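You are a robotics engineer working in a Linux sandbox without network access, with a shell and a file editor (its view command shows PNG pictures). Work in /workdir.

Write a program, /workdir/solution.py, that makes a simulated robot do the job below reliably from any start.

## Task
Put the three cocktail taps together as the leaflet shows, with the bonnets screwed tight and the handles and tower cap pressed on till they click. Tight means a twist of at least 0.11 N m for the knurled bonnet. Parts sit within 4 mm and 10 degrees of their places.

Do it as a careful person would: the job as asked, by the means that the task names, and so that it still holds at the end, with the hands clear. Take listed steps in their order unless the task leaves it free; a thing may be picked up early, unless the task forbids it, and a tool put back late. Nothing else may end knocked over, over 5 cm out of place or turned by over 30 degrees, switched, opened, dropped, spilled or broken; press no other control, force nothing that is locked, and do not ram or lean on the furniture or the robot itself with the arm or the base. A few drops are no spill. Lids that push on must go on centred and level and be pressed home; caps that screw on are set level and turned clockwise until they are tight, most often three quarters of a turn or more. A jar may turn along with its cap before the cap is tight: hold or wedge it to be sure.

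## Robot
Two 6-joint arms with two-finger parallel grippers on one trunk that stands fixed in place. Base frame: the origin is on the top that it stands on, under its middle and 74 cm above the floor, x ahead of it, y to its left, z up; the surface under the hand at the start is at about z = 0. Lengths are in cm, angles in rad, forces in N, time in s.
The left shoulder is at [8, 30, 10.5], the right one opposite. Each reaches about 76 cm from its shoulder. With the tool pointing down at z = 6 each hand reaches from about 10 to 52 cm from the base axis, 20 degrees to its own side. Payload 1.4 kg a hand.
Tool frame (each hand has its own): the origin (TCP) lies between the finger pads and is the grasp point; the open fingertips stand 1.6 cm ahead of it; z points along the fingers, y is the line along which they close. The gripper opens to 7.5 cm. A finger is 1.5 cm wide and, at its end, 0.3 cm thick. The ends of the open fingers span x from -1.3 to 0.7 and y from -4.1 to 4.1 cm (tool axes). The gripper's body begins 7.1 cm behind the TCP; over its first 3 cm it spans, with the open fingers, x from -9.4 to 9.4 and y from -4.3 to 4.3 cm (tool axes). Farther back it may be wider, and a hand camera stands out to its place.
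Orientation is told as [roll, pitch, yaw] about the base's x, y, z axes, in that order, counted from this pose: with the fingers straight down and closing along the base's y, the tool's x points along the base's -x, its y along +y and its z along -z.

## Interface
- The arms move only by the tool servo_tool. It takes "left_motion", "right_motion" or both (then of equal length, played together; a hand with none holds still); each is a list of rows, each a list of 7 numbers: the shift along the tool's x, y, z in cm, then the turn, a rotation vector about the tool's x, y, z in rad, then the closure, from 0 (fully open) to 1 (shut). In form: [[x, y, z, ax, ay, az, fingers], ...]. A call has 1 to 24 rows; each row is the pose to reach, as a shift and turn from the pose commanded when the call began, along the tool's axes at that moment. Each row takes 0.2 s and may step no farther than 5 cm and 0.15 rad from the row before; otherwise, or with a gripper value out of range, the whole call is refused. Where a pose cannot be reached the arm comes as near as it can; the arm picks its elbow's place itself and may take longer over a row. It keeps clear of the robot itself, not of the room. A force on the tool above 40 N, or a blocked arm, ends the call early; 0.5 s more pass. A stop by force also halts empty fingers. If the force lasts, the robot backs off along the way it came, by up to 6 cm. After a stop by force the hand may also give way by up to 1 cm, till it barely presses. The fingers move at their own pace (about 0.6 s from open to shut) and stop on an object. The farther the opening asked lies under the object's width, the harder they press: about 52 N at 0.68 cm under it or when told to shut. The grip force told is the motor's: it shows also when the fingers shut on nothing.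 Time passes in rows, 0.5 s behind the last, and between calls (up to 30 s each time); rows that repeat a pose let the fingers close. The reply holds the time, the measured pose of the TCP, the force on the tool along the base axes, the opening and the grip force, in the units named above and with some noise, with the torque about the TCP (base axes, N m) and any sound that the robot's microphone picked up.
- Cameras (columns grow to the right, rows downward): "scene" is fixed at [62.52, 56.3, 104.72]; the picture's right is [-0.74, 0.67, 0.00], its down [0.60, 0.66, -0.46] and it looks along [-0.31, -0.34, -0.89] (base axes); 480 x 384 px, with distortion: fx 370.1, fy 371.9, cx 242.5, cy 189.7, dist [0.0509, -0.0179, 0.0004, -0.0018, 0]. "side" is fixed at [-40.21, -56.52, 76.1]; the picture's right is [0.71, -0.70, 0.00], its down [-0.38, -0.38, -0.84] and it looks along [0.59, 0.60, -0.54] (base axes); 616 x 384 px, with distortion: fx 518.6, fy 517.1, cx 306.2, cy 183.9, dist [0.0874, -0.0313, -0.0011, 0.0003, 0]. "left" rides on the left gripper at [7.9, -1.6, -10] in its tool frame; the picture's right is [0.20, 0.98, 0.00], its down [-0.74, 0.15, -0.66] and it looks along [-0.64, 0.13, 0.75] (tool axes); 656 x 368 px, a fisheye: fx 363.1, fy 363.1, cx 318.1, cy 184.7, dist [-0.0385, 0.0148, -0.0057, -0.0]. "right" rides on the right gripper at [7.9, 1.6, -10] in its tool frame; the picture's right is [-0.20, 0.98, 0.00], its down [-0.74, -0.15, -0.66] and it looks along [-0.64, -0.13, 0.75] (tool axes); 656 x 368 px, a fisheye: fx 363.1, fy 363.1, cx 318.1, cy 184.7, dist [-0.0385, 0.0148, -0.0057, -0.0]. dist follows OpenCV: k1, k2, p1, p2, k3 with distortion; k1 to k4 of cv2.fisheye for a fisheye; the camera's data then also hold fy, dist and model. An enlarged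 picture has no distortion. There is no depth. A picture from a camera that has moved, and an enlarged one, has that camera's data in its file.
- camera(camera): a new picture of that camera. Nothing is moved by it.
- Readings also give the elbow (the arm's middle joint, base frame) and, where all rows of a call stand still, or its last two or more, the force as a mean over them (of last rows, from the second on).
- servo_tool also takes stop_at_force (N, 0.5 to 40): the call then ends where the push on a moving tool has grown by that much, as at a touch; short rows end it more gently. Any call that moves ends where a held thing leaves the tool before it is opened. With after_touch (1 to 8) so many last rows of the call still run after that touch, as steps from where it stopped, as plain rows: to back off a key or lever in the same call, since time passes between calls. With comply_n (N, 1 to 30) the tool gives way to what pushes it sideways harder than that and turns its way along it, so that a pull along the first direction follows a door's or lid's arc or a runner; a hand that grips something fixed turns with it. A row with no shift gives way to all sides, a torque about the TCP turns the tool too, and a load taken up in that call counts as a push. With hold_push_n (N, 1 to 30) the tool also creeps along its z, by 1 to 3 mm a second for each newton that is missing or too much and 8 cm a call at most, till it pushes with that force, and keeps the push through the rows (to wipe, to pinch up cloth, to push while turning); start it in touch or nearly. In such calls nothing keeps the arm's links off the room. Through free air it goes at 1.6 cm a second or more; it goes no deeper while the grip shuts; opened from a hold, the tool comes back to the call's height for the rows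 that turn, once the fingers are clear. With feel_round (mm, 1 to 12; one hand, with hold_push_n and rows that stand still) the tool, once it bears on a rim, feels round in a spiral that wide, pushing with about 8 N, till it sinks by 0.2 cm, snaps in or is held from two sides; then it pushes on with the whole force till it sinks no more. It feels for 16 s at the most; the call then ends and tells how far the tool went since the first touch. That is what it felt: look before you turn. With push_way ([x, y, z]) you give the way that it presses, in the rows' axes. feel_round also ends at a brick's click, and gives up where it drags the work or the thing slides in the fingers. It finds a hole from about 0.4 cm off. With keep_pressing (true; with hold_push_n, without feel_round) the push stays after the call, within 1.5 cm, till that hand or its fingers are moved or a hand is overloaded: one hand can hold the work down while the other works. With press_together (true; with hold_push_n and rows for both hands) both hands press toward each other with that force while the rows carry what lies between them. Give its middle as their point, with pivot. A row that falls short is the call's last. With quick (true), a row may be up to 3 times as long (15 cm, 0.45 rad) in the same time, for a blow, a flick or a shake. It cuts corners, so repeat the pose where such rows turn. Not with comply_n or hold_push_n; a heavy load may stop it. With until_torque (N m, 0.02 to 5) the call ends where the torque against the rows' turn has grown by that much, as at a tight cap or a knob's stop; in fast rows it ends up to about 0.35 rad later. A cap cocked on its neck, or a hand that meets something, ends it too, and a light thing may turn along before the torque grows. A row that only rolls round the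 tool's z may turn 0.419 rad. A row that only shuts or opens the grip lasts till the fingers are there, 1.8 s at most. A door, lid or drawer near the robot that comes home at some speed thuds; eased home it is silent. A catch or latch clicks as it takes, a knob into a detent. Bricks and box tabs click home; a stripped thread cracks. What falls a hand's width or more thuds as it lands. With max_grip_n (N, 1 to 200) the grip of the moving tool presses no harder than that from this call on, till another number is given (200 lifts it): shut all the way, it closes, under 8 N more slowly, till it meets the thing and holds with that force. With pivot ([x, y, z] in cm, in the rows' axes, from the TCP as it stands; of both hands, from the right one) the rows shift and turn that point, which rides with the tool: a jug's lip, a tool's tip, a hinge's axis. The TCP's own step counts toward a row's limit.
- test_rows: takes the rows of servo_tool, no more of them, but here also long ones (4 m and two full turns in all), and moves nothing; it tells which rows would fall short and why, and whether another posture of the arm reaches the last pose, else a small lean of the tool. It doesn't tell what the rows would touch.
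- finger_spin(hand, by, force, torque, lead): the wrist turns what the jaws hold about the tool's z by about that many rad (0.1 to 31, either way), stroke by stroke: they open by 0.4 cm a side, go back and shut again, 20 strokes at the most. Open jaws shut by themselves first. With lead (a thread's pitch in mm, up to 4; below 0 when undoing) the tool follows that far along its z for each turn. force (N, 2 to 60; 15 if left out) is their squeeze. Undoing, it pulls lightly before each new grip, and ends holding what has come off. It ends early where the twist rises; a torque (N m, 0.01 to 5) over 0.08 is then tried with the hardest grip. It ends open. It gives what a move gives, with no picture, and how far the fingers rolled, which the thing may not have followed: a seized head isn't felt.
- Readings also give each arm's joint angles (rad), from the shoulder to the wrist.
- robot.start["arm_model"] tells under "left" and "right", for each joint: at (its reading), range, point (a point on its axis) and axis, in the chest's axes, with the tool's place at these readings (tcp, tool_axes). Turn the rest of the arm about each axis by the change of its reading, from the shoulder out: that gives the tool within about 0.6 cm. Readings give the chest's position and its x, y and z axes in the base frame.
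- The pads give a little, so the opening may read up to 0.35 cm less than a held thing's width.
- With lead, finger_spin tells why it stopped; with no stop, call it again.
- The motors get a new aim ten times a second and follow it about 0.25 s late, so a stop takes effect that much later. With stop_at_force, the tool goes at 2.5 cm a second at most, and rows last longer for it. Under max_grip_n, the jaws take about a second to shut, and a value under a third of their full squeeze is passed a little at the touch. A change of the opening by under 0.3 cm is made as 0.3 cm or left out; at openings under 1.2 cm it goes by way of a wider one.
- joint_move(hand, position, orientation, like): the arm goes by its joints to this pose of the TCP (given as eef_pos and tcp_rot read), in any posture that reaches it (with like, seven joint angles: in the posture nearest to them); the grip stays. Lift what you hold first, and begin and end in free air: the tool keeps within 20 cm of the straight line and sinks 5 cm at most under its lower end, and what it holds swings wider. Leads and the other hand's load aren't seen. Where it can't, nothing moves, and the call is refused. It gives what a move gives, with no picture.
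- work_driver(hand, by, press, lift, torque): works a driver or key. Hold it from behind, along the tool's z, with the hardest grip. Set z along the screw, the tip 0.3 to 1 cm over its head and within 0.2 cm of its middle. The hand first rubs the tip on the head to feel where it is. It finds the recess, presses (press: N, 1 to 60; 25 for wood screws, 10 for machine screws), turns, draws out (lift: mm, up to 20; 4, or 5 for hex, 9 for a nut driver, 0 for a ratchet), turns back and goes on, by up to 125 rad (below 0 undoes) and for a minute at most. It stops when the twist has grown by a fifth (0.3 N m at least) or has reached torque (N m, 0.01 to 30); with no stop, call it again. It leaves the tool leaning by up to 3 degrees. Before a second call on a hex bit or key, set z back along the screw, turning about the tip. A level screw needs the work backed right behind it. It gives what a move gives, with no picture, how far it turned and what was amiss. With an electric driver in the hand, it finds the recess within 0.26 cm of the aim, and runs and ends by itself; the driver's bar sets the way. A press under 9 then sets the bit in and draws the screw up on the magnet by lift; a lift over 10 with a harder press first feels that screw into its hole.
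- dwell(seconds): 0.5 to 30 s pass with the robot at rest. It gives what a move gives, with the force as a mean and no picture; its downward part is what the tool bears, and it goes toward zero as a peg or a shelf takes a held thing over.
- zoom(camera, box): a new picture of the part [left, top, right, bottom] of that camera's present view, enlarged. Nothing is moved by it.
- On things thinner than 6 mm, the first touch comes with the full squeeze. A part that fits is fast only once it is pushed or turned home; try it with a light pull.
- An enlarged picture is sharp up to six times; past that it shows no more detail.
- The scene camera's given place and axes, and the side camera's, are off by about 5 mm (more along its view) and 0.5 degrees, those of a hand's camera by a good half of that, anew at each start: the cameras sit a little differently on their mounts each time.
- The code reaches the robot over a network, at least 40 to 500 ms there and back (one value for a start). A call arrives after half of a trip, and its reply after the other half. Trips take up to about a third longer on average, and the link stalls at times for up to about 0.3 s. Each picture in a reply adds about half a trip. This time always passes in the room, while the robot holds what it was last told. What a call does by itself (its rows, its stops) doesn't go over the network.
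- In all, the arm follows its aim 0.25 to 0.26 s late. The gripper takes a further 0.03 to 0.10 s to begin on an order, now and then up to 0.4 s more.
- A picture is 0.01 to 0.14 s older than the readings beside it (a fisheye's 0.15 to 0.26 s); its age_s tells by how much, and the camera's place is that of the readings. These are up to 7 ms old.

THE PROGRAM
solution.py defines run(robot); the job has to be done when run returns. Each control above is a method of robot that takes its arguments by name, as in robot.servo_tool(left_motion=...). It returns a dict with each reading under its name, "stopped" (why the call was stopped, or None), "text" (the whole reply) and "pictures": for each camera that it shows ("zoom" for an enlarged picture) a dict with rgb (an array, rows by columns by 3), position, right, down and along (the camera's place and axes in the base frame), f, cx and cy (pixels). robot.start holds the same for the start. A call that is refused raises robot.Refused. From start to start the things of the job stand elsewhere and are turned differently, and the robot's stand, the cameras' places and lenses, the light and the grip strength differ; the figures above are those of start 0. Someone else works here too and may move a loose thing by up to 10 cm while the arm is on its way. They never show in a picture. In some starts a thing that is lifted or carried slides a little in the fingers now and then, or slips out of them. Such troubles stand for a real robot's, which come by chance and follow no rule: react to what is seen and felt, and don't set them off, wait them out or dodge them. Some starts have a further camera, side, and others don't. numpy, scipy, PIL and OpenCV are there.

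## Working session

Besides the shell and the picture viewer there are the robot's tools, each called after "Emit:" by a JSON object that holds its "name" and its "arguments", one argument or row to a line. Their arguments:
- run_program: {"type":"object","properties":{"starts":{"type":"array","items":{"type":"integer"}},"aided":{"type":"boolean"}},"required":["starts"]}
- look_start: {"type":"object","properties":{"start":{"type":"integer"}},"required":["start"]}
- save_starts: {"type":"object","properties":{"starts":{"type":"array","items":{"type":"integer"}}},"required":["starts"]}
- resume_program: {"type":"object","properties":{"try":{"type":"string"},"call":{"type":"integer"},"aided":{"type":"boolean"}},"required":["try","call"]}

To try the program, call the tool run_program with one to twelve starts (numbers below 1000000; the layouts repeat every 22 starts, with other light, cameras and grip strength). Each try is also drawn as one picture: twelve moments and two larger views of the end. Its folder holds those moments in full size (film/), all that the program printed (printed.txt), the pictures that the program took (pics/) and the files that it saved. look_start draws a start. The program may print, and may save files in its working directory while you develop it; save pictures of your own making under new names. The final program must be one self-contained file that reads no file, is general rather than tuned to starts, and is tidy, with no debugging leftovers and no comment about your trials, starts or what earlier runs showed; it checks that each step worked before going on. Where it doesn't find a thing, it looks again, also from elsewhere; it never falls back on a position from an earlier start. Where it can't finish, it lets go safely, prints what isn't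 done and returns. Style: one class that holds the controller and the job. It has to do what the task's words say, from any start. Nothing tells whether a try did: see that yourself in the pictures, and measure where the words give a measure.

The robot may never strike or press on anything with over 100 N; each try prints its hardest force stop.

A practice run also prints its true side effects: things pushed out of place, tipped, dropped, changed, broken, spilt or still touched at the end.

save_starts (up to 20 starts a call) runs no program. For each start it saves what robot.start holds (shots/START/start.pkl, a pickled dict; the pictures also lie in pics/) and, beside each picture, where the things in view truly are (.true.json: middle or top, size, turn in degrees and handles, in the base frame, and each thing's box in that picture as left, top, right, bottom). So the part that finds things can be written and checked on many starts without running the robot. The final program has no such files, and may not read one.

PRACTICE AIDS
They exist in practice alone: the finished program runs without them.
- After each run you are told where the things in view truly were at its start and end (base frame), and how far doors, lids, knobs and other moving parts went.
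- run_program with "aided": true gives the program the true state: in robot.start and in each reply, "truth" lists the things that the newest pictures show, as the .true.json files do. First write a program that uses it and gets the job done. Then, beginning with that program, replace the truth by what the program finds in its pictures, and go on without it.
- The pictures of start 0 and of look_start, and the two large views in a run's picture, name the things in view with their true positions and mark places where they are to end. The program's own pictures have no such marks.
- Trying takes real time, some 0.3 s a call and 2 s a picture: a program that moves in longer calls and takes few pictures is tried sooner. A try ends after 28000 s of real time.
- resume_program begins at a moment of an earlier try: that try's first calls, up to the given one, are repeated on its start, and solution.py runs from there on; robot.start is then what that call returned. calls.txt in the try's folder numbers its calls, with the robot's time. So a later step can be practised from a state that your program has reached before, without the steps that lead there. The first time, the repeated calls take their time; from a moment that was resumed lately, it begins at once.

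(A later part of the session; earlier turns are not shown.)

```bash
cd /workdir && sed -n 260,490p src/f_work.py
```

```text
    def insert(self, arm, place):
        """Lowers the held thing into or onto its place. If it stays on a rim, it is tried a little nearer and farther."""
        thing = arm.held
        depth = PARTS[thing.kind].depth
        for farther in (0, 0.15, -0.15, 0.3, -0.3):
            self.measure_grip(arm)
            self.slide(arm, shift(z=depth + 0.8) @ place @ inv(thing.grip), step=0.4)
            self.sight_place(arm, place[:3, 3] + Z * depth)
            pose = place @ inv(thing.grip)
            pose = shift(*farther * pose[:2, 2] / norm(pose[:2, 2])) @ pose
            self.approach(arm, pose, (depth + 0.5, depth + 0.25), 0.06)
            self.lower(arm, pose)
            self.measure_grip(arm, 0)
            off = (self.pose_of(thing) - place)[:3, 3]
            if norm(off[:2]) < 0.6 and off[2] < 0.55:
                return
            self.slide(arm, shift(*(self.tool(arm) - pose)[:2, 3], depth + 0.8) @ pose, step=0.4)
        arm.barred.append(self.joints_for(arm, pose))
        raise Setback("the %s does not go in" % thing.kind)

    def lower(self, arm, pose):
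        """Lowers the held thing till it bears. Where that is too early, it feels round for the hole."""
        self.slide(arm, shift(z=-0.3) @ pose, step=0.25, stop_at_force=10)
        height = self.tool(arm)[2, 3] - pose[2, 3]
        if height > 0.45:
            k = np.linspace(0, 1, 23)
            spiral = 0.4 * np.minimum(k / 0.6, (1 - k) / 0.3).clip(0, 1) * np.exp(6j * np.pi * k)
            self.follow(arm, np.array([shift(p.real, p.imag, height - 0.5) @ pose for p in spiral]))
            self.slide(arm, shift(z=-0.3) @ pose, step=0.25, stop_at_force=10)

    def press_home(self, thing):
        """Presses on a thing's top with the shut fingers, harder and harder, till it clicks.
        The soft joints are aimed beyond their places by just so much that the push is straight down."""
        prod = self.prod(thing, apply(thing.pose, Z * (BOUNDS[thing.kind][1, 2] - 0.5)), -Z, 0,
                         75 if thing.kind == "handle" else 20)
        if prod.value < -9:
            raise Setback("no finger gets at the %s to press it" % thing.kind)
        arm = prod.arm
        pose = self.reach_for(arm, thing, prod.begin, 0)
        self.approach(arm, pose, (0, -0.4), 0.1)
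        aim = slack = self.joints(arm)
        give = (chain(aim)[6][2, 3] - chain(aim + 0.01 * np.eye(6))[6][:, 2, 3]) / STIFFNESS
        for force in range(0, 32, 4):
            height = self.tool(arm)[2, 3] - pose[2, 3]
            if self.clicked() or height < -1.3 - 0.1 * force:
                break
            last, aim = aim, aim + 4 * give + self.joints_for(arm, shift(z=height) @ pose) - self.joints(arm)
            if self.shift_aim(arm, last, aim):
                slack = aim
                break
        self.shift_aim(arm, aim, slack)
        self.withdraw(arm)
        if not self.clicked():
            raise Setback("the %s did not click" % thing.kind)

    def shift_aim(self, arm, old, new):
        """Moves the posture that the arm aims for, wherever it stands itself."""
        return self.play(arm, [*arm.read @ inv(chain(old)[6]) @ chain(spaced([old, new], 0.8))[6]])

    def clicked(self):
        return any("snap" in sound or "click" in sound for sound in self.sounds)

    def release(self, arm, pose):
        thing, arm.held = arm.held, None
        thing.pose = pose
        thing.lost = thing.fell = pose[2, 2] < 0.7
        self.open_to(arm, thing.hold.opening)
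        self.withdraw(arm)

    def withdraw(self, arm):
        self.slide(arm, shift(z=2) @ self.tool(arm) @ shift(z=-3))

    # ------------------------------------------------------------ pushing the tray and the grate home

    def push_home(self, thing, goal):
        """Prods the tray or the grate till it sinks into its place. Where it lies beside that, it is lined up first."""
        part = PARTS[thing.kind]
        half = BOUNDS[thing.kind][1] - 0.5
        for _ in range(10):
            goal = max(alike(thing.kind, goal), key=lambda M: M[:3, 0] @ thing.pose[:3, 0])
            if self.sight_long(thing, goal):
                return
            error = untwist(inv(levelled(thing.pose, 0)) @ levelled(goal, 0))[[0, 1, 5]] * [1, 1, GYRATION]
            height, slopes = thing.pose[2, 3] - goal[2, 3], thing.pose[2, :2] * half[:2]
            if height + np.abs(slopes).sum() < 0.4 and norm(error[:2]) < 0.28:
                return
            lateral = error * (np.abs(error) < max(np.abs(error[:2]).max(), 1.5))
            if height - np.abs(slopes).sum() > 0.3 and norm(lateral) > 0.12:
                error = lateral
            error[:2] -= 0.3 * np.clip(2 * slopes / part.depth, -1, 1)
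            self.nudge(thing, error)
        raise Setback("the %s does not settle in its place" % thing.kind)

    def nudge(self, thing, error):
        """Pushes a flat thing at that of its faces which takes out most of an error (x, y, turn * GYRATION)."""
        faces = PARTS[thing.kind].faces
        effects = np.array([np.r_[way[:2], np.cross(spot, way)[2] / GYRATION] for spot, way in faces])
        gains = effects @ error / norm(effects, axis=1)
        best = Record(value=-99)
        for i in np.argsort(-gains):
            worth = 12 * gains[i] / gains.max()
            if gains[i] > 0.4 * gains.max() and worth + 3 > best.value:
                prod = self.prod(thing, *pushes(thing.kind, thing.pose)[i], effects[i] @ error)
                prod.value, prod.effect = prod.value + worth, effects[i] * gains[i] / norm(effects[i])
                best = max(best, prod, key=lambda prod: prod.value)
        if best.value < 0:
            raise Setback("no finger gets at the %s to push it" % thing.kind)
        self.push(thing, best)
        thing.pose = thing.pose @ shift(*best.effect[:2]) @ turn(2, best.effect[2] / GYRATION)

    def push(self, thing, prod):
        arm = prod.arm
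        self.approach(arm, self.reach_for(arm, thing, prod.begin, 0), (2.0, 0), 0.15)
        for _ in range(2):
            if self.slide(arm, prod.end, step=0.3, stop_at_force=8):
                break
        self.slide(arm, shift(*-0.3 * prod.way) @ self.tool(arm))
        self.withdraw(arm)

    def shove(self, thing, goal):
        """Makes the first of some pushes that take a thing from where no hand can grasp it to where one can."""
        kind, start, solids = thing.kind, thing.pose, self.solids([thing]) + self.room
        feet = [self.foot(arm, arm.flaws)[:2, 3] for arm in self.arms]

        def gap(pose):
            return min(distance(apply(pose, HULLS[kind]) + 0.3 * Z, solids).min(), 0)

        def promise(pose):
            headroom = distance(middle_of(kind, pose) + np.outer((3, 7, 11), Z), solids).clip(0, 7).mean()
            return headroom - max(abs(cdist(apply(pose, HULLS[kind])[:, :2], feet).min() - 35), 10)

        def value(pose):
            thing.pose = pose
            worth, thing.pose = self.plan(thing, goal).value, start
            return worth

        ways = [Record(pose=start, first=None)]
        for _ in range(7):
            further = {}
            for way, far in product(ways, (3, 6)):
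                for spot, toward in pushes(kind, way.pose):
                    half, pose = (pushed(kind, way.pose, spot, toward, far * k) for k in (0.5, 1))
                    near = cdist([spot[:2], (spot + far * toward)[:2]], feet).max(0).min() < 70
                    if near and min(gap(half), gap(pose)) > gap(way.pose) - 0.1:
                        first = way.first or self.prod(thing, spot, toward, far)
                        first.after = pose if way.first is None else first.after
                        if first.value > -9:
                            further.setdefault(tuple((pose[:2] * [5, 5, 5, 0.5]).round().ravel()),
                                               Record(pose=pose, first=first))
            ways = sorted(further.values(), key=lambda way: -promise(way.pose))[:20]
            worth, way = max(((value(way.pose), way) for way in ways[:8]), key=lambda v: v[0], default=(-99, None))
            if worth > -9:
                self.push(thing, way.first)
                thing.pose = way.first.after
                break
        thing.lost = thing.fell = True
        if worth < -9:
            raise Setback("no arm can carry the %s to its place" % kind)

    def prod(self, thing, spot, way, far, best=15):
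        """The best arm and tool poses, with about the best tilt, for the shut fingers to push a spot on a thing so far."""
        tilt, yaw, roll = np.mgrid[-20:90:10, 0:360:15, -30:31:15].reshape(3, -1)
        begin = pointing(tilt, yaw) @ turn(0, roll * DEG)
        skin = FINGERTIPS @ np.swapaxes(begin[:, :3, :3], 1, 2)
        lowest = skin[..., 2].min(1)
        ahead = np.where(skin[..., 2] < lowest[:, None] + 1.05, skin @ way, -9)
        first = ahead > ahead.max(1, keepdims=True) - 0.03
        touch = (skin * first[..., None]).sum(1) / first.sum(1)[:, None]
        begin[:, :3, 3] = spot - 0.6 * way - np.c_[touch[:, :2], lowest]
        end = shift(*(0.6 + far) * way) @ begin
        free = np.array([np.minimum(self.freedom(arm, begin, 0, [], [(0, 0), (2.5, 0), (2, 3)]),
                                    self.freedom(arm, end, 0, [thing], [(0, 0), (2, 3)])) for arm in self.arms])
        value = np.where(free > 0, free - (touch[:, 2] - lowest) - (np.abs(tilt - best) + np.abs(roll)) / 60, -99)
        i, j = np.unravel_index(value.argmax(), value.shape)
        return Record(value=value.max(), arm=self.arms[i], begin=begin[j], end=end[j], way=way)

    # ------------------------------------------------------------ screwing

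    def choose_stroke(self, thing):
        """The arm, the hold and the tool poses, a step apart, of a long clockwise stroke on a thing."""
        options = []
        for arm, hold in product(self.arms, PARTS[thing.kind].holds):
            poses = shift(*thing.pose[:3, 3]) @ turn(2, -np.arange(-24, 48) * STROKE_STEP) @ hold.pose
            free = self.freedom(arm, poses, hold.opening, [thing], [(0, 0), (-THREAD, 0), (2, 3)]) > 1.6
            ends = np.flatnonzero(np.diff(np.r_[False, free, False])).reshape(-1, 2)
            options += [(min(b - a, 21) - 4 * hold.cost + (b - a) / 10, arm, hold, poses[a:b])
                        for a, b in ends if b - a > 4]
        if not options:
            raise Setback("no arm can turn the %s" % thing.kind)
        _, arm, hold, poses = max(options, key=lambda option: option[0])
        spare = max(len(poses) - 21, 0) // 2
        return arm, hold, poses[spare:spare + 21]

    def follow(self, arm, poses, **options):
        """Moves the tool through poses in the world, once the fingers are where they should be."""
        return self.play(arm, [arm.read, *chain(self.joints_for(arm, poses))[6]], **options)

    def stroke(self, arm, poses, axis):
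        """Turns the gripped bonnet through these tool poses. Gives how many it got through, and whether it is tight."""
        stop = self.follow(arm, poses[[*range(1, len(poses)), -1]], hold_push_n=3, until_torque=0.15,
                           push_way=[*map(float, -self.tool(arm)[2, :3])])
        steps = norm(untwist(inv(poses) @ self.tool(arm))[:, 3:], axis=1).argmin()
        if "torque" not in str(stop) or steps > len(poses) - 3:
            return steps, False
        self.follow(arm, axis @ turn(2, -np.array([3, 6, 9, 12, 12]) * DEG) @ inv(axis) @ self.tool(arm))
        return steps, True

    def screw(self, thing, goal):
        """Turns a bonnet down till two strokes running find it tight. The light grip slips before the thread can strip."""
        arm, hold, poses = self.choose_stroke(thing)
        self.reach_for(arm, thing, poses[0], hold.opening)
        self.approach(arm, poses[0], (1.5, 0), 0.1)
        turned = firm = 0
        while firm < 2 and turned < 5 * 360 * DEG:
            self.grasp(arm, hold.width, 25)
            steps, tight = self.stroke(arm, poses, shift(*goal[:3, 3]))
            firm = tight * (1 + firm * (steps < 3))
            turned += STROKE_STEP * max(steps, 2)
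            poses = shift(z=-THREAD * steps * STROKE_STEP / (3.3 * 360 * DEG)) @ poses
            arm.width, arm.squeeze = hold.opening, None
            self.follow(arm, poses[[*range(steps - 1, -1, -1), 0, 0]])
            self.approach(arm, poses[0], (0,), 0.15)
        self.withdraw(arm)
        thing.pose = shift(z=-THREAD) @ goal
        self.sight_place(arm, goal[:3, 3])
        if firm < 2 or not self.sight_on_tower(arm, thing) or thing.pose[2, 3] > goal[2, 3] - THREAD / 2:
            raise Setback("the bonnet did not go down tight")
```

```bash
cd /workdir && cat fp0.py fp1.py; cat devrun.py; cat x6.py x9.py x10.py; cat dev.py
```

```text
from dev import *
import os
def kind_of(s):
    for k,t in SHAPES.items():
        if len(t.solids)==len(s.solids) and all(a.shape==b.shape and np.allclose(a,b,atol=.15) for a,b in zip(t.solids,s.solids)) and (k not in BADGES or s.paint[0][0]==k): return k
def dataset(runs):
    out=[]
    for run in runs:
        L,P=runpics('/workdir/runs/'+run); T=[(e[0],e[3]['truth']) for e in L['log'] if e[3].get('truth')]; cams={e[0]:e[2]['camera'] for e in L['log'] if e[1]=='zoom'}
        start=min(e[0] for e in L['log'] if 'max_grip_n' in e[2])
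        for F in L['fits']:
            if F['who']!='inspect' or F['n']<start: continue
            k=kind_of(F['s'])
            if k not in PARTS or k in FLAT: continue
            p=apply(inv(L['stand']),middle_of(k,F['M'])); near=[(norm(t['centre']-p),t) for n,ts in T if abs(n-F['n'])<3 for t in ts if KINDS.get(t['name'])==k]
            d,t=min(near,key=lambda x:x[0],default=(99,None))
            out.append(Record(run=run,n=F['n'],kind=k,M=F['M'],M0=F['M0'],C=F['C'],screens=F['screens'],match=F['match'],file=P[F['n']],d=d,true=t,cam=cams[F['n']]))
    return out
def view_of(e):
    v=loadpic(e.file); v.pose=e.C; v.screens=e.screens; return v
if __name__=='__main__':
    D=dataset(['040_start88','040_start92']); pickle.dump(D,open('fp.pkl','wb'))
    for k in PARTS: print(k,sum(e.kind==k for e in D),sum(e.kind==k and e.d<1.5 for e in D))
from fp0 import *
D=pickle.load(open('fp.pkl','rb'))
def found(view,uv,normal,width=.9,reach=4):
    off,w=edge_peaks(view,uv,normal,reach); t=(w*np.exp(-.5*(off/width)**2)).sum(1); return t/(t+.15)
def feats(e):
    v=view_of(e); s=SHAPES[e.kind]; P,Q,uv,nr=outline(s,e.M,v,5)
    if len(P)<12: return None
    f=found(v,uv,nr); t=nr[:,::-1]*[1,-1]; sc=v.f/norm(Q.mean(0)); A=(uv[None]-uv[:,None]); along=(A*t[:,None]).sum(2)
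    g=[found(v,uv+t*d[:,None],nr,1.5) for d in (along.max(1)+.3*sc,along.min(1)-.3*sc)]
    cont=np.maximum(*g); both=np.minimum(*g)
    whole=len(outline(s,e.M,altered(v,screens=[]),5,clip=False)[0])
    m=np.zeros(v.rgb.shape[:2],np.uint8); cv2.fillConvexPoly(m,cv2.convexHull(uv.astype(np.int32)),1); m=cv2.erode(m,np.ones((5,5)))
    L=v.rgb.mean(2); ins=L[m>0] if m.any() else L.ravel()
    return dict(match=f.mean(),novel=(f*(1-cont)).mean(),nov2=(f*(1-both)).mean(),share=len(P)/whole,lo=np.percentile(ins,20),mid=np.median(ins),hi=np.percentile(ins,90),bg=np.median(L))
for k in sys.argv[1:]:
    rows=[(e,feats(e)) for e in D if e.kind==k]; rows=[(e,f) for e,f in rows if f and (f['match']>.45 or e.d<1.5)]
    rows.sort(key=lambda r:-r[1]['novel']); print(k,len(rows))
    for i,(e,f) in enumerate(rows):
        if e.d<1.5 and (e.M[2,2]<.9 or f['novel']<.5) or e.d>=1.5 and sum(r[0].d>=1.5 for r in rows[:i])<16: print(' ','T' if e.d<1.5 else '-',e.run[-2:],e.n,e.cam[:2],middle_of(k,e.M).round(0),int(np.arccos(e.M[2,2])/DEG),*['%s %.2f'%(a,b) if b<2 else '%s %d'%(a,b) for a,b in f.items()])

import pickle,time,traceback
np.set_printoptions(suppress=True,precision=2,linewidth=200)
class Proxy:
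    def __init__(s,r): s.r=r; s.start=r.start; s.Refused=r.Refused; s.log=[]; s.n=0
    def __getattr__(s,name):
        def f(**kw):
            r=getattr(s.r,name)(**kw); s.n+=1
            s.log.append((s.n,name,kw,{k:v for k,v in r.items() if k!='pictures'})); return r
        return f
_fit=fit; FITS=[]
def fit(s,M,views,*a,**k):
    r=_fit(s,M,views,*a,**k)
    FITS.append(dict(n=getattr(views[0],'n',None),s=s,M0=M,M=r.pose,match=r.match,count=r.count,C=views[0].pose.copy(),screens=views[0].screens,who=sys._getframe(1).f_code.co_name)); return r
_track=track
def track(s,poses,view,*a,**k):
    n=len(FITS); r=_track(s,poses,view,*a,**k); del FITS[n:]; who=sys._getframe(1).f_code.co_name
    FITS.append(dict(n=getattr(view,'n',None),s=s,M0=poses[0],M=r.pose,match=r.match,count=r.count,C=view.pose.copy(),screens=view.screens,who=who))
    M0=poses[0]@a[2]; M=r.pose@a[2]
    if DEV and who!='inspect': DEV[0].say(who,'match',r.match,r.count,'moved mm',((M[:3,3]-M0[:3,3])*10).round(1),'deg',(untwist(M@inv(M0))[3:]/DEG).round(1))
    return r
import sys
DEV=[]; STATE=None
class Dev(TapAssembly):
    def __init__(s,robot):
        s.px=Proxy(robot); s.out=open('log.txt','w'); s.snaps=[]; s.t0=time.time()
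        if STATE:
            import glob
            f=glob.glob('/workdir/runs/%s*/state_%d.pkl'%STATE)[0]
            s.doubts=[]; vars(s).update(pickle.load(open(f,'rb'))); s.robot=s.px; s.px.n=STATE[1]; s.call('dwell',seconds=.5)
        else: super().__init__(s.px)
    def truth(s,name):
        T=[t for t in next(e[3]['truth'] for e in s.px.log[::-1] if e[3].get('truth')) if name in t['name']]
        return [(s.stand@shift(*t['centre'][:2],t['foot_top_z'][0])@turn(2,(t['yaw']+90)*DEG),t) for t in T]
    drop=False; carrying=None
    def travel(s,arm,goal):
        s.carrying=arm if arm.held else None
        try: super().travel(arm,goal)
        finally: s.carrying=None
    def shove(s,thing,goal):
        t=time.time(); s.say('SHOVE',thing.kind,thing.pose[:3,3]); super().shove(thing,goal); s.say('shoved',thing.pose[:3,3],heading(thing.pose)/DEG,round(time.time()-t),*s.tr(thing))
    def find_again(s,thing):
        t=time.time(); s.say('FIND',thing.kind)
        try: super().find_again(thing)
        finally: s.say('FOUND' if not thing.lost else 'NOTFOUND',thing.kind,round(time.time()-t),*(() if thing.pose is None else (apply(inv(s.stand),middle_of(thing.kind,thing.pose)),'tilt',np.arccos(thing.pose[2,2])/DEG,*s.tr(thing))))
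    def call(s,name,**kw):
        if s.drop and s.carrying and name=='servo_tool':
            arm=s.carrying; key=arm.name+'_motion'; s.drop=False; rows=kw[key]
            k=int(s.random.integers(4,10) if s.random.random()<.75 else s.random.integers(4,max(len(rows)-2,5))); rows=[list(r) for r in rows[:k]]
            for r in rows[-2:]: r[6]=max(0.,1-(arm.held.hold.width+1.5)/7.5)
            super().call(name,**{key:rows}); s.say('DROP',arm.held.kind,k,s.pose_of(arm.held)[:3,3]); kw={key:[[0.]*6+[1.]]*5}
        r=super().call(name,**kw)
        if name!='zoom':
            r['text']=r['text'].replace('the force on the tool changed by as much as was asked','FORCE').replace("; the commanded pose now lies on the row's line, as far along as the tool got",'')
            x=[l for l in r['text'].split('\n') if not l.startswith(('left_','right_','chest','t:','head','stops so')) and 'joints allow' not in l]
            if x: s.say('   >',{k:v for k,v in kw.items() if 'motion' not in k and k!='push_way'},x)
        return r
    def off(s,arm,pose,tag=''):
        T=s.tool(arm); s.say(tag,'off mm',((T[:3,3]-pose[:3,3])*10).round(1),'deg',(untwist(T@inv(pose))[3:]/DEG).round(1),'F',s.reply[arm.name+'_wrist_force'],'T',s.reply[arm.name+'_ft_torque'],'w',s.reply[arm.name+'_width'],s.reply[arm.name+'_gripper_force'])
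    def approach(s,arm,pose,heights,tolerance):
        super().approach(arm,pose,heights,tolerance)
        if len(heights)>1: s.off(arm,shift(z=heights[-1])@pose,'approach')
    def say(s,*a):
        print(f"[{s.px.n} {s.reply['t']:.0f}s]",*[np.round(x,2) if isinstance(x,(float,np.floating)) else x for x in a],file=s.out); s.out.flush()
    def snap(s,arm,point,half):
        v=super().snap(arm,point,half); v.n=s.px.n
        s.snaps.append(dict(n=v.n,hand=arm.name,joints=v.joints,eye=arm.eye,flaws=arm.flaws,stand=s.stand,held=arm.held and (arm.held.kind,arm.held.grip))); return v
    def zoom(s,*a):
        v=super().zoom(*a); v.n=s.px.n; return v
    def inspect(s,camera,thing,*a):
        r=super().inspect(camera,thing,*a); s.say('INSPECT',thing.kind,camera.name,'sure' if r.sure else 'no','match',r.match,'paint',r.paint,'share',r.share,'n',r.count,'at',r.pose[:3,3],heading(r.pose)/DEG,'tilt',np.arccos(r.pose[2,2])/DEG); return r
    def tr(s,thing):
        T=next((e[3]['truth'] for e in s.px.log[::-1] if e[3].get('truth')),[]); p=apply(inv(s.stand)@s.pose_of(thing),BOUNDS[thing.kind].mean(0))
        T=[t for t in T if NAMES[next(k for k in NAMES if k in t['name'])]==thing.kind]
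        if T: t=min(T,key=lambda t:norm(t['centre']-p)); return 'true',t['centre'],t['foot_top_z'],t['yaw'],t['tilt']
        return ('?',)
    def fetch(s,arm,thing,hold):
        s.say('fetch',thing.kind,arm.name,'tilt',np.arccos(-hold.pose[2,2])/DEG,'w',hold.width,hold.out); super().fetch(arm,thing,hold); s.off(arm,s.tool(arm),'lifted')
    def release(s,arm,pose):
        t=arm.held; s.off(arm,pose@inv(t.grip),'release'); s.say('   ',*s.tr(t)); super().release(arm,pose)
    def press_home(s,thing):
        s.pressing=thing
        try: super().press_home(thing)
        finally: s.pressing=None; s.say('pressed',*s.tr(thing))
    def slide(s,arm,goal,*a,**k):
        r=super().slide(arm,goal,*a,**k)
        if k.get('stop_at_force',99)<=10 and arm.held: s.off(arm,goal,'  low'); s.say('       ',*s.tr(arm.held))
        return r
    def shift_aim(s,arm,old,new):
        r=super().shift_aim(arm,old,new); s.say('   push',s.tool(arm)[:3,3],s.tool(arm)[:3,2],s.reply[arm.name+'_wrist_force'],*s.tr(s.pressing)); return r
    def sight_place(s,arm,*a):
        super().sight_place(arm,*a)
        if arm.held and arm.held.kind not in FLAT: s.say('CROSS',arm.held.kind,arm.name,'hand',apply(inv(s.stand)@s.pose_of(arm.held),BOUNDS[arm.held.kind].mean(0)),'z',s.tool(arm)[:2,2],*s.tr(arm.held))
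    def stroke(s,arm,poses,axis):
        r=super().stroke(arm,poses,axis); s.say('   stroke',len(poses),r,s.reply[arm.name+'_ft_torque'],*s.tr(Record(kind='bonnet',pose=shift(*s.tool(arm)[:3,3])))); return r
    def reach_for(s,arm,thing,pose,opening):
        if opening==0: s.say('  prod',arm.name,apply(pose,1.5*Z),'z',pose[:3,2])
        return super().reach_for(arm,thing,pose,opening)
    def route(s,arm,a,b):
        t=time.time(); p=super().route(arm,a,b); L=norm(np.diff(p,axis=0)*LEVERS,axis=1).sum(); D=norm((b-a)*LEVERS)
        if arm.held:
            P=s.frames(arm,spaced(p,3))[6]@arm.held.grip; s.say('carry',arm.held.kind,round(D),round(L),'top',P[:,2,3].max(),'tilt',np.arccos(P[:,2,2].min())/DEG,'cpu',round(time.time()-t,1))
        elif L>D+50 or time.time()-t>8: s.say('detour',arm.name,round(D),round(L),len(p),round(time.time()-t,1))
        return p
    def nudge(s,thing,goal):
        a=thing.pose.copy(); s.say('nudge',goal); super().nudge(thing,goal); s.say('nudged',(thing.pose-a)[:3,3],heading(inv(a)@thing.pose)/DEG)
    def sight_long(s,thing,goal):
        r=super().sight_long(thing,goal); s.say('SEEN',thing.kind,r,thing.pose[:3,3],'up',thing.pose[:2,2]/DEG,'yaw',heading(thing.pose)/DEG,*s.tr(thing)); return r
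    def sight_on_tower(s,arm,thing):
        r=super().sight_on_tower(arm,thing); s.say('SEEN',thing.kind,r,thing.pose[:3,3],(untwist(thing.pose)[3:]/DEG).round(1),'tilt',np.arccos(thing.pose[2,2])/DEG,*s.tr(thing)); return r
    def scan(s,view,thing,count):
        r=super().scan(view,thing,count); s.say('SCAN' if thing.fell else 'scan',view.n,view.camera.name,thing.kind,len(r)); return r
    def report(s,e):
        if type(e) is not RuntimeError: s.say(traceback.format_exc())
        s.say('SETBACK',e,*(s.tr(s.piece) if s.piece else ())); print(s.px.n,e); s.checkpoint('setback')
    def learn(s,arm,view,seen,truly,doubt):
        super().learn(arm,view,seen,truly,doubt); s.say('learn',arm.name,seen.match,untwist(inv(truly)@seen.pose)*np.r_[1,1,1,[1/DEG]*3])
    def dump(s):
        arms=[{k:v for k,v in vars(a).items() if k!='lens'} for a in s.arms]
        pickle.dump(dict(log=s.px.log,fits=FITS,snaps=s.snaps,arms=arms,stand=s.stand,things=s.things),open('log.pkl','wb'))
    def checkpoint(s,tag):
        st={k:v for k,v in vars(s).items() if k not in('robot','px','out','snaps','t0','reply','persist')}
        pickle.dump(st,open(f'state_{s.px.n}.pkl','wb')); s.say('checkpoint',tag,round(time.time()-s.t0))
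def run(robot):
    d=Dev(robot); DEV.append(d)
    try: experiment(d)
    except Exception: d.say(traceback.format_exc()); print(traceback.format_exc()[-600:])
    d.dump(); print('calls',d.px.n,'real',round(time.time()-d.t0))
NAMES={'drip tray':'tray','drip grate':'grate','negroni':'red','spritz':'orange','mojito':'green','lever':'lever','bush':'bush','bonnet':'bonnet','handle':'handle','cap':'cap'}
def tower_truth(d,zmin=15):
    T=next(e[3]['truth'] for e in d.px.log[::-1] if e[3].get('truth'))
    d.say('TRUTH',[(t['name'].split()[-1],t['centre'],t['foot_top_z'],t['yaw'],t['tilt']) for t in T if t['centre'][2]>zmin])
def pick_of(d,kind,i=0): return [t for t in d.things if t.kind==kind and t.pose[2,3]<10][i]
def carry(d,thing,goal):
    arm,hold=d.choose_grip(thing,goal); d.say(thing.kind,arm.name,np.arccos(-hold[2,2])/DEG)
    d.fetch(arm,thing,hold); d.off(arm,d.tool(arm),'lifted'); d.checkpoint('held')
    pose=d.hover(arm,goal); d.checkpoint('over'); return arm,pose
def experiment(d):
    if not STATE: assert d.persist(d.get_ready,3); d.checkpoint('ready')
    def go(n):
        for step in STEPS:
            step=[(k,g) for k,g in step if any(k==k2 and norm((g-g2)[:3,3])<1 for k2,g2 in d.todo)]
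            for kind,goal in (d.best_order(step) if len(step)>1 else step):
                d.say('STEP',kind,goal[:3,3]); d.mount(kind,goal); d.checkpoint('done '+kind)
    d.persist(go,1); d.persist(d.stand_back,4); print('LEFT',[k for k,g in d.todo])
STATE=('037_start76',429)
def experiment(d):
    def go(n):
        for kind,goal in d.todo[:1]:
            d.say('STEP',kind,goal[:3,3]); d.mount(kind,goal); d.checkpoint('done '+kind)
        # the fallen one next
    d.persist(go,1)
    for t in d.things:
        if t.kind=='handle' and not t.done: 
            m=d.plan(t,d.todo[-1][1]); d.say('plan',t.pose[:3,3],t.lost,t.tumbled,m.value,m.final)
    print('LEFT',[k for k,g in d.todo])
def experiment(d):
    if not STATE: assert d.persist(d.get_ready,3); d.checkpoint('ready')
    persist=d.persist; d.persist=lambda f,n:persist(f,min(n,6))
    d.random=np.random.default_rng(int(abs(d.stand[0,3])*1000)); dead=set()
    for step in STEPS:
        step=[(k,g) for k,g in step if any(k==k2 and norm((g-g2)[:3,3])<1 for k2,g2 in d.todo)]
        for kind,goal in (d.best_order(step) if len(step)>1 else step):
            tap=round(goal[1,3]) if kind in TAP_PARTS else kind
            if tap in dead or kind=='grate' and 'tray' in dead: continue
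            d.drop=True; d.say('STEP',kind,goal[:3,3])
            if d.persist(lambda n:d.mount(kind,goal),1): d.checkpoint('done '+kind)
            else:
                d.drop=False; d.say('FAILED',kind); print('FAILED',kind); d.persist(d.stand_back,4); dead.add(tap); d.piece=None
                d.things=[t for t in d.things if not (t.lost and t.kind==kind)]
    d.drop=False; d.persist(d.stand_back,4); print('LEFT',[k for k,g in d.todo])
import json,re,pickle,glob,sys,time
import numpy as np, cv2
np.set_printoptions(suppress=True,precision=3,linewidth=190)
def params(): return json.load(open('/workdir/params.json'))
def subst(src,par,nd=3): return re.sub(r'\$(\w+)',lambda m:repr(round(float(par[m.group(1)]),nd)),src)
def source(f): return open('/workdir/src/'+f).read()
exec(source('a_geom.py')+source('b_vision.py'))
def shapes(par=None):
    g=dict(globals()); exec(subst(source('c_shapes.py'),par or params(),6),g); return g
exec(subst(source('c_shapes.py'),params()))
from tile import tile
def draw(s,M,view,im=None,k=1,col=(0,255,0),gamma=.7,spacing=5):
    if im is None: im=cv2.resize((255*(np.clip(view.rgb[:,:,::-1],0,255)/255)**gamma).astype(np.uint8),None,fx=k,fy=k,interpolation=cv2.INTER_CUBIC)
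    for p in outline(s,M,view,spacing)[2]: cv2.circle(im,tuple(np.round(((p+.5)*k-.5)*16).astype(int)),14,col,-1,cv2.LINE_AA,4)
    return im
def pinhole(p,f=None,size=None):
    """remap a start picture to a pinhole one"""
    H,W=p['rgb'].shape[:2]; f=f or p['f']; w,h=size or (W,H); K=np.array([[p['f'],0,p['cx']],[0,p.get('fy',p['f']),p['cy']],[0,0,1]]); N=np.array([[f,0,w/2],[0,f,h/2],[0,0,1]])
    if p.get('model')=='fisheye': m=cv2.fisheye.initUndistortRectifyMap(K,np.array(p['dist']),np.eye(3),N,(w,h),cv2.CV_32FC1)
    else: m=cv2.initUndistortRectifyMap(K,np.array(p.get('dist',[0.]*5)),np.eye(3),N,(w,h),cv2.CV_32FC1)
    return dict(p,rgb=cv2.remap(np.ascontiguousarray(p['rgb']),*m,cv2.INTER_CUBIC,borderMode=cv2.BORDER_REPLICATE),f=f,cx=w/2,cy=h/2)
def refine(groups,free,sched=(3,3,2,2,1.5,1.5,1,1,.8,.8),pw=20,save=True):
    """groups: Records with M, items=[(maker(g)->shape, view)], spread, pivot(optional)"""
    par=params(); n=len(free)
    for G in groups: G.M0=G.M.copy(); G.pivot=getattr(G,'pivot',np.eye(4))
    for sg in sched:
        g0=shapes(par); gs=[shapes({**par,f:par[f]+1e-4}) for f in free]
        A=np.zeros((n,n)); b=np.zeros(n); keep=[]
        for G in groups:
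            rows=[]
            for mk,v in G.items:
                s=mk(g0); P,Q,uv,nr=outline(s,G.M,v,5); N=inv(v.pose)@G.M; eye=inv(N)[:3,3]; step=5*norm(eye)/v.f
                if not len(P): continue
                P0=edges(s,eye,step)[0]; idx=np.array([np.argmin(np.abs(P0-p).sum(1)) for p in P])
                g=v.f/Q[:,2:]*np.c_[nr,-(nr*Q[:,:2]).sum(1)/Q[:,2]]@N[:3,:3]; Jp=np.zeros((len(P),n))
                for j,gg in enumerate(gs):
                    P1=edges(mk(gg),eye,step)[0]
                    if P1.shape==P0.shape: Jp[:,j]=((P1-P0)[idx]*g).sum(1)/1e-4
                Jp[np.abs(Jp)>2e3]=0; g=g@G.pivot[:3,:3]
                off,w=edge_peaks(v,uv,nr,int(3*sg+2)); a=w*np.exp(-.5*(off/sg)**2); tot=a.sum(1)
                rows.append(np.c_[g,np.cross(apply(inv(G.pivot),P),g),tot/(tot+.15),(a*off).sum(1)/(tot+1e-9),Jp])
            r=np.vstack(rows); Jm,W,tgt,Jp=r[:,:6],r[:,6],r[:,7],r[:,8:]; G.match=W.mean()
            pr=np.diag(np.square(2/np.array(G.spread))); sofar=untwist(inv(G.M0@G.pivot)@G.M@G.pivot)
            Hm=inv(Jm.T@(Jm*W[:,None])+pr); B=Jm.T@(Jp*W[:,None]); gm=Jm.T@(W*tgt)*1.3-pr@sofar
            A+=Jp.T@(Jp*W[:,None])-B.T@Hm@B; b+=Jp.T@(W*tgt)*1.3-B.T@Hm@gm; keep.append((Hm,B,gm))
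        x=np.linalg.solve(A+pw*np.eye(n),b)
        for f,d in zip(free,x): par[f]=round(par[f]+float(d),4)
        for G,(Hm,B,gm) in zip(groups,keep): G.M=G.M@G.pivot@twist(Hm@(gm-B@x))@inv(G.pivot)
    print({k:round(par[k],3) for k in free}); print(np.round([G.match for G in groups],2))
    if save: json.dump(par,open('/workdir/params.json','w'))
    return shapes(par)
def setp(**kw):
    p=params(); p.update(kw); json.dump(p,open('/workdir/params.json','w'))
def base_of(h): return shift(6,30*SIDE[h])
def grid(r,step,dims=2):
    a=np.arange(-r,r+1e-6,step); return np.array([(x,y,0) for x in a for y in a])
def coarse(s,M,v,r=3,step=.4,yaws=(0,),depths=(0,)):
    """shift across the view"""
    best=(-9,M); d=apply(M,(0,0,0))-v.pose[:3,3]; d/=norm(d); u=np.cross(d,v.pose[:3,0]); u/=norm(u); off=grid(r,step)@np.array([u,np.cross(d,u),d])
    for a in yaws:
        for dd in depths:
            N=shift(*(d*dd))@M@turn(2,a*DEG); sc=scores(s,N,[v],off,step); i=sc.argmax()
            if sc[i]>best[0]: best=(sc[i],shift(*off[i])@N)
    return best[1]
def handview(e,mount=np.eye(4)):
    h=e['h']; v=make_view(e['pic']); F=base_of(h)@read_pose(e['read'],h); v.pose=F@mount@inv(F)@v.pose; v.screens=moved(F,fingers(e['read'][h+'_width']).solids); v.tool=F; return v
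def load_class():
    exec(subst(''.join(open(f).read() for f in sorted(glob.glob('/workdir/src/[d-z]*.py'))),params()),globals()); return TapAssembly
def lastrun(): return sorted(glob.glob('/workdir/runs/*'))[-1]
def state(run,n):
    T=load_class(); d=T.__new__(T); vars(d).update(pickle.load(open(glob.glob('/workdir/runs/%03d_*/state_%d.pkl'%(run,n))[0],'rb'))); [setattr(a,'name',a.hand) for a in d.arms if hasattr(a,'hand')]; return d
def loadpic(f):
    j=json.load(open(f[:-4]+'.json')); j['rgb']=cv2.imread(f)[:,:,::-1]; return make_view(j)
def runpics(run):
    L=pickle.load(open(run+'/log.pkl','rb')); zs=[e[0] for e in L['log'] if e[1]=='zoom']
    return L,dict(zip(zs,sorted(glob.glob(run+'/pics/*_zoom.png'),key=lambda f:int(f.split('/')[-1].split('_')[0]))[-len(zs):]))
def laststate(run):
    T=load_class(); d=T.__new__(T); f=max(glob.glob(run+'/state_*.pkl'),key=lambda f:int(f.split('_')[-1][:-4])); vars(d).update(pickle.load(open(f,'rb'))); return d
def replay(d,L,P,n,but=()):
    """the view of call n, situated as things are in d"""
    v=loadpic(P[n]); v.n=n; d.reply=[e[3] for e in L['log'] if e[0]<=n and 't' in e[3]][-1]
    for a in d.arms: a.read=read_pose(d.reply,a.name)
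    sn=next((s for s in L['snaps'] if s['n']==n),None)
    if sn: v.arm=next(a for a in d.arms if a.name==sn['hand']); v.arm.read=sn['told']@inv(v.arm.mount); v.joints=d.joints(v.arm)
    else: v.pose=next(c for c in d.cameras if c.name==next(e[2]['camera'] for e in L['log'] if e[0]==n)).pose
    return d.situate(v,but)
KINDS={'drip tray':'tray','drip grate':'grate','negroni badge':'red','spritz badge':'orange','mojito badge':'green','valve lever':'lever','nylon bush':'bush','knurled bonnet':'bonnet','tap handle':'handle','tower cap':'cap'}
def truths(S,stand,L=None):
    T={}
    for ts in [json.load(open(f))['things'] for f in glob.glob(f'/workdir/shots/{S}/pics/*.true.json')]+([e[3].get('truth') or [] for e in L['log']] if L else []):
        for t in ts: T[(t['name'],round(t['centre'][0]),round(t['centre'][1]))]=t
    out=[Record(kind=KINDS[t['name']],pose=stand@shift(*t['centre'][:2],t['foot_top_z'][0])@turn(2,(t['yaw']+90)*DEG)) for t in T.values()]
    red=next(t for t in out if t.kind=='red'); return out+[Record(kind='rack',pose=levelled(red.pose,0))]
def endstate(run):
    """state at the end of a run"""
    if isinstance(run,str) and '/' not in run: run='/workdir/runs/'+run
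    d=laststate(run); L=pickle.load(open(run+'/log.pkl','rb')); d.things=L['things']; d.stand=L['stand']
    for a,s in zip(d.arms,L['arms']): vars(a).update(s)
    d.reply=[e[3] for e in L['log'] if 't' in e[3]][-1]; return d,L
```

```bash
cd /workdir && cat lg.sh; W=200 ./lg.sh 040_start92 415 680 | grep -v "INSPECT.* no \|SCAN" | cut -c1-200 | head -120
```

```text
#!/bin/bash
# lg.sh RUNDIRPATTERN [from-call] [to-call]
for d in runs/$1*; do echo "=== $d"; grep -v "INSPECT.*\(scene\|side\)\|scan \|learn " $d/log.txt | awk -v a=${2:-0} -v b=${3:-99999} '{ if (match($0,/^\[[0-9]+ /)) n=substr($0,2,RLENGTH-2)+0; if (n>=a && n<=b) print }' | sed 's/  */ /g; s/\[ /[/g' | cut -c1-${W:-200}; done
=== runs/040_start92
[419 1074s] approach off mm [0.7 -0.9 -0.5] deg [-0.2 -0.2 0. ] F [3.1, -3.8, 3.3] T [-0.03, 0.09, -0.05] w 6.59 0.1
[421 1079s] lifted off mm [0. 0. 0.] deg [-0. 0. 0.] F [-1.1, 2.5, -0.7] T [-0.01, 0.03, -0.01] w 4.84 36.5
[421 1079s] carry red 77 113 top 12.39 tilt 106.15 cpu 7.1
[424 1094s] measure_grip match 0.69 266 moved mm [2.4 0.4 0.6] deg [0.5 -0.4 -0.4]
[427 1101s] approach off mm [-0.1 0.7 0.6] deg [-0.1 -0.2 -0. ] F [-2.1, -1.8, -0.5] T [-0.01, -0.01, 0.01] w 4.84 36.7
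[428 1103s] low off mm [0.4 -0. 1.2] deg [-0.2 -0.2 -0.1] F [1.3, 0.8, 4.8] T [0.02, 0.09, 0.03] w 4.84 37.0
[428 1103s] true [38.6, 47.7, 0.4] [0.0, 0.9] -89.0 90
[428 1103s] release off mm [0.4 -0. -1.3] deg [-0.2 -0.2 -0.1] F [1.3, 0.8, 4.8] T [0.02, 0.09, 0.03] w 4.84 37.0
[428 1103s] true [38.6, 47.7, 0.4] [0.0, 0.9] -89.0 90
[430 1106s] FIND red
[434 1112s] INSPECT red left sure match 0.81 paint 1.0 share 1.0 n 161 at [2.29 37.71 0.17] -178.9 tilt 89.1
[436 1125s] INSPECT red left sure match 0.8 paint 1.0 share 1.0 n 274 at [2.25 37.51 0.32] -179.59 tilt 89.72
[436 1125s] FOUND red 21 [38.67 47.95 0.34] tilt 89.72 true [38.6, 47.7, 0.4] [0.0, 0.8] -89.0 90
[436 1125s] fetch red left tilt 60.0 w 5.0 [0. 0. 0.]
[439 1132s] INSPECT red left sure match 0.79 paint 0.83 share 1.0 n 232 at [2.39 37.52 0.3 ] -179.69 tilt 90.0
[442 1138s] approach off mm [-0.2 0.1 -0.8] deg [0.1 -0. 0.1] F [-1.0, 0.6, 1.1] T [-0.04, 0.07, 0.0] w 6.5 0.1
[444 1142s] > {'stop_at_force': 22} ['stopped in row 5 (left hand): the held thing left the tool; the commanded pose is now the measured one']
[445 1144s] > {'stop_at_force': 10} ['stopped in row 7 (left hand): FORCE']
[445 1144s] SETBACK the red slipped out of the fingers true [39.3, 47.5, 0.4] [0.0, 0.8] -90.0 90
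[445 1144s] checkpoint setback 1244
[447 1148s] FIND red
[451 1155s] INSPECT red left sure match 0.81 paint 1.0 share 1.0 n 172 at [2.93 35.21 0.93] -177.21 tilt 100.3
[453 1168s] INSPECT red left sure match 0.78 paint 1.0 share 1.0 n 284 at [3.06 35.25 0.25] -176.62 tilt 89.38
[453 1168s] FOUND red 23 [39.47 45.52 0.28] tilt 89.38 true [39.4, 45.2, 0.4] [0.0, 0.8] -87.0 90
[453 1168s] fetch red left tilt 64.34 w 5.0 [0. 0. 0.]
[456 1176s] INSPECT red left sure match 0.79 paint 0.85 share 1.0 n 235 at [3.1 35.41 0.31] -176.71 tilt 90.23
[461 1185s] approach off mm [0.2 -0.5 -1.2] deg [-0. 0.1 0.2] F [2.2, 1.8, 0.2] T [-0.01, 0.04, 0.02] w 6.5 0.1
[463 1190s] lifted off mm [0. 0. 0.] deg [0. 0. 0.] F [0.9, -0.2, -1.9] T [0.01, -0.03, 0.0] w 4.82 37.5
[463 1190s] carry red 6 6 top 3.91 tilt 90.09 cpu 0.0
[465 1191s] measure_grip match 0.7 257 moved mm [1.1 -0.8 -1.8] deg [-0.3 -0.3 0.6]
[468 1197s] approach off mm [-0. -0.1 -1.1] deg [-0.1 -0. -0.1] F [0.5, 0.9, 0.4] T [-0.01, 0.04, -0.03] w 4.82 37.2
[469 1199s] low off mm [1. 0.2 1.7] deg [0. -0.1 -0.1] F [-0.6, 0.9, 2.4] T [-0.02, 0.02, -0.03] w 4.82 36.8
[469 1199s] true [38.7, 47.6, 0.4] [0.0, 0.9] -92.0 90
[469 1199s] release off mm [1. 0.2 -0.8] deg [0. -0.1 -0.1] F [-0.6, 0.9, 2.4] T [-0.02, 0.02, -0.03] w 4.82 36.8
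[469 1199s] true [38.7, 47.6, 0.4] [0.0, 0.9] -92.0 90
[471 1202s] FIND red
[475 1208s] INSPECT red left sure match 0.83 paint 1.0 share 1.01 n 148 at [2.29 37.32 0.25] 178.66 tilt 87.75
[477 1220s] INSPECT red left sure match 0.78 paint 1.0 share 1.0 n 280 at [2.4 37.1 0.33] 178.21 tilt 89.39
[477 1220s] FOUND red 21 [38.81 47.66 0.37] tilt 89.39 true [38.7, 47.6, 0.4] [0.0, 0.8] -92.0 90
[477 1220s] fetch red left tilt 72.77 w 5.0 [0. 0. 0.]
[481 1231s] INSPECT red left sure match 0.8 paint 0.93 share 0.93 n 229 at [2.34 37.48 0.02] 178.28 tilt 87.6
[484 1238s] approach off mm [-0.1 0.2 0. ] deg [-0.1 -0.1 0.2] F [0.0, -0.3, 2.4] T [0.06, 0.05, 0.05] w 6.5 0.1
[486 1242s] lifted off mm [0. 0. 0.] deg [0. -0. -0.] F [2.2, 0.1, -0.3] T [-0.02, -0.03, -0.01] w 4.86 36.3
[486 1242s] carry red 92 105 top 25.96 tilt 87.83 cpu 2.2
[489 1253s] measure_grip match 0.79 317 moved mm [2. 0.4 -0.3] deg [0.6 -0.9 0.4]
[491 1256s] sight_place match 0.73 297 moved mm [-1.2 3. 0.3] deg [0.3 0.5 0.7]
[491 1256s] CROSS red left hand [34.82 18.17 23.99] z [0.94 0.16] true [34.3, 18.2, 24.0] [20.7, 27.3] 89.0 2
[494 1261s] approach off mm [-0.2 -0.2 -0.5] deg [-0. 0.1 -0. ] F [-0.8, -1.1, 0.6] T [0.01, 0.02, -0.01] w 4.85 36.6
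[495 1264s] low off mm [2.3 -0.8 5.1] deg [-0.9 -1.1 0.6] F [2.2, -0.5, 1.6] T [-0.01, -0.14, 0.06] w 4.85 36.9
[495 1264s] true [34.5, 18.4, 22.2] [18.9, 25.5] 90.0 2
[496 1264s] measure_grip match 0.81 238 moved mm [-1.5 -0.1 -0.1] deg [0.2 2.1 -1. ]
[496 1264s] release off mm [0.8 -0.8 2.3] deg [-0.7 1. -0.4] F [2.2, -0.5, 1.6] T [-0.01, -0.14, 0.06] w 4.85 36.9
[496 1264s] true [34.5, 18.4, 22.2] [18.9, 25.5] 90.0 2
[499 1268s] sight_place match 0.71 310 moved mm [-0.2 -1.2 -0.8] deg [-0.1 -0.3 -0.2]
[500 1268s] sight_on_tower match 0.86 128 moved mm [-0.1 -0.1 -0.1] deg [-1.2 -0.2 -0. ]
[500 1268s] SEEN red True [-4.79 7.72 18.59] [-1.2 -0.2 -0. ] tilt 1.21 true [34.5, 18.3, 21.9] [18.6, 25.1] 90.0 0
[500 1268s] checkpoint done red 1368
[500 1268s] STEP orange [-4.79 0. 18.6 ]
[500 1268s] fetch orange right tilt 60.0 w 5.0 [0. 0. 0.]
[504 1280s] INSPECT orange right sure match 0.85 paint 1.0 share 0.71 n 138 at [-0.77 -38.06 1.45] -3.68 tilt 0.03
[507 1286s] approach off mm [0.1 0.5 -1.3] deg [0. 0.2 -0.1] F [0.2, 0.1, 1.2] T [-0.01, 0.05, 0.04] w 6.29 0.1
[509 1291s] lifted off mm [0. 0. 0.] deg [-0. -0. -0.] F [0.7, 1.3, -2.2] T [0.01, -0.03, 0.0] w 4.84 37.3
[509 1291s] carry orange 104 113 top 24.98 tilt 3.92 cpu 1.1
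[510 1294s] DROP orange 5 [-0.27 -29.96 11.3 ]
[511 1297s] SETBACK the orange slipped out of the fingers true [37.9, -22.8, 4.7] [1.4, 7.9] -87.0 0
[511 1297s] checkpoint setback 1393
[513 1301s] FIND orange
[523 1327s] INSPECT orange right sure match 0.79 paint 0.83 share 0.71 n 96 at [-1.29 -33.9 1.8 ] -177.11 tilt 4.75
[525 1344s] INSPECT orange right sure match 0.69 paint 1.0 share 1.0 n 261 at [-1.52 -33.41 1.58] -176.36 tilt 1.19
[525 1344s] FOUND orange 54 [37.9 -22.89 4.83] tilt 1.19 true [37.9, -22.8, 4.7] [1.4, 7.9] -87.0 0
[525 1344s] fetch orange right tilt 45.0 w 5.0 [0. 0. 0.]
[528 1350s] INSPECT orange right sure match 0.81 paint 1.0 share 1.0 n 237 at [-1.55 -33.58 1.46] -177.56 tilt 1.0
[531 1357s] approach off mm [0.1 -0.7 0.5] deg [0.3 -0.2 -0.3] F [0.4, 1.8, 1.7] T [0.03, 0.05, 0.0] w 6.25 0.1
[533 1362s] lifted off mm [0. 0. 0.] deg [-0. -0. 0.] F [0.3, -0.5, -1.2] T [0.03, -0.04, -0.01] w 4.85 37.0
[533 1362s] carry orange 77 84 top 22.59 tilt 1.5 cpu 1.0
[535 1367s] measure_grip match 0.8 226 moved mm [1.4 -1.2 0.1] deg [-1.1 -2.7 -0.9]
[537 1370s] sight_place match 0.79 265 moved mm [0.7 -0.3 -0. ] deg [0. -0.2 -0.2]
[537 1370s] CROSS orange right hand [34.81 2.61 23.75] z [0.67 0.02] true [34.5, 2.6, 23.8] [20.5, 27.1] -89.0 4
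[542 1378s] approach off mm [-0. 0.4 0.3] deg [0.1 0.1 -0.2] F [-1.3, -3.9, -2.2] T [0.02, 0.0, -0.02] w 4.85 36.9
[543 1379s] > {'stop_at_force': 10} ['stopped in row 4 (right hand): FORCE']
[543 1379s] low off mm [1.7 -0.6 15.3] deg [0.3 -0.4 -0.4] F [-0.4, -2.4, -1.7] T [-0.01, -0.04, 0.02] w 4.84 37.2
[543 1379s] true [34.6, 2.6, 23.2] [19.9, 26.5] -89.0 4
[545 1387s] low off mm [1. 0. 1.8] deg [-0. -0.5 -0.1] F [1.8, 3.0, 5.7] T [-0.04, 0.05, -0.01] w 4.84 37.1
[545 1387s] true [34.6, 2.6, 21.9] [18.6, 25.2] -89.0 3
[546 1387s] measure_grip match 0.84 174 moved mm [-1.9 0.4 0.5] deg [0.5 2.9 0.6]
[546 1387s] release off mm [-0.5 0.3 -0.5] deg [0.4 2.4 0.5] F [1.8, 3.0, 5.7] T [-0.04, 0.05, -0.01] w 4.84 37.1
[546 1387s] true [34.6, 2.6, 21.9] [18.6, 25.2] -89.0 3
[548 1392s] fetch orange left tilt 35.0 w 5.0 [0. 0. 0.]
[552 1403s] sight_place match 0.78 306 moved mm [0.5 1.9 -1.7] deg [0.1 0.1 0.3]
[553 1403s] sight_on_tower match 0.82 166 moved mm [1.3 -0. 0. ] deg [1. 4. 0.3]
[553 1403s] SEEN orange True [-4.89 -7.75 18.61] [-6.3 1.5 -179.5] tilt 4.12 true [34.7, 2.7, 21.9] [18.6, 25.1] -89.0 4
[558 1413s] approach off mm [-0.6 -0.1 -0.5] deg [-0.2 0.2 0. ] F [1.0, -1.6, 1.4] T [0.03, 0.06, -0.01] w 6.25 0.1
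[559 1415s] SETBACK a pose is out of the left arm's reach true [34.7, 2.7, 21.9] [18.6, 25.2] -90.0 4
[559 1415s] checkpoint setback 1503
[559 1415s] carry orange 70 75 top 22.0 tilt 4.04 cpu 2.0
[560 1419s] > {} ['stopped in row 5 (left hand): the force on the tool passed its limit at 53 N (the readings are from after the stop); the commanded pose is now the measured one']
[560 1419s] SETBACK the left arm stopped on its way: stopped in row 5 (left hand): the force on the tool passed its limit at 53 N (the readings are from after the stop); the commanded pose is now the 
[560 1419s] checkpoint setback 1508
[560 1419s] carry orange 10 10 top 22.2 tilt 16.72 cpu 0.0
[562 1421s] measure_grip match 0.81 280 moved mm [-1.8 2.7 2. ] deg [7.6 -9.1 7.8]
[563 1421s] measure_grip match 0.82 272 moved mm [0. 0. 0.] deg [0. -0. 0.]
[565 1426s] sight_place match 0.77 404 moved mm [0.6 0.5 -0.3] deg [-0. -0.1 0. ]
[565 1426s] CROSS orange left hand [34.49 10.76 24.16] z [0.43 -0.17] true [34.3, 10.8, 24.1] [20.8, 27.4] -90.0 1
[567 1430s] approach off mm [0.2 0.2 0.5] deg [0.1 0.2 0. ] F [-1.7, 0.3, -0.3] T [0.04, 0.04, 0.04] w 4.79 33.9
[568 1433s] low off mm [-0.3 -0.4 3.3] deg [-0.4 -0.3 -0.1] F [-0.5, -0.4, 7.5] T [0.13, 0.1, 0.04] w 4.79 34.6
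[568 1433s] true [34.5, 10.5, 21.9] [18.6, 25.1] -90.0 0
[569 1433s] measure_grip match 0.81 223 moved mm [0. -0. -0.1] deg [0. 0.6 -0.2]
[569 1433s] release off mm [-0.2 -0.4 0.2] deg [-0.3 0.2 -0.3] F [-0.5, -0.4, 7.5] T [0.13, 0.1, 0.04] w 4.79 34.6
[569 1433s] true [34.5, 10.5, 21.9] [18.6, 25.1] -90.0 0
[572 1437s] sight_place match 0.76 344 moved mm [-0.9 -0.9 -0.1] deg [-0. -0.1 -0.2]
[573 1437s] sight_on_tower match 0.82 165 moved mm [0. 0. 0.3] deg [0.6 0.5 -0.2]
[573 1437s] SEEN orange True [-4.82 0.04 18.63] [0.8 -0.9 179.8] tilt 0.77 true [34.5, 10.5, 21.9] [18.6, 25.1] -90.0 0
[573 1437s] checkpoint done orange 1530
[573 1437s] STEP green [-4.79 -7.8 18.6 ]
[573 1437s] fetch green left tilt 35.0 w 5.0 [0. 0. 0.]
[575 1444s] INSPECT green left sure match 0.82 paint 1.0 share 0.82 n 190 at [0.28 -23.83 1.14] -2.93 tilt 0.14
[578 1450s] approach off mm [0. -0.4 0.2] deg [-0.1 -0.1 -0.4] F [2.8, -4.2, -0.2] T [0.03, 0.0, 0.0] w 6.29 0.1
[580 1455s] lifted off mm [0. 0. 0.] deg [-0. -0. 0.] F [-3.2, 4.3, -1.9] T [0.01, -0.04, -0.01] w 4.84 36.0
[580 1455s] carry green 30 35 top 23.04 tilt 0.54 cpu 0.7
```

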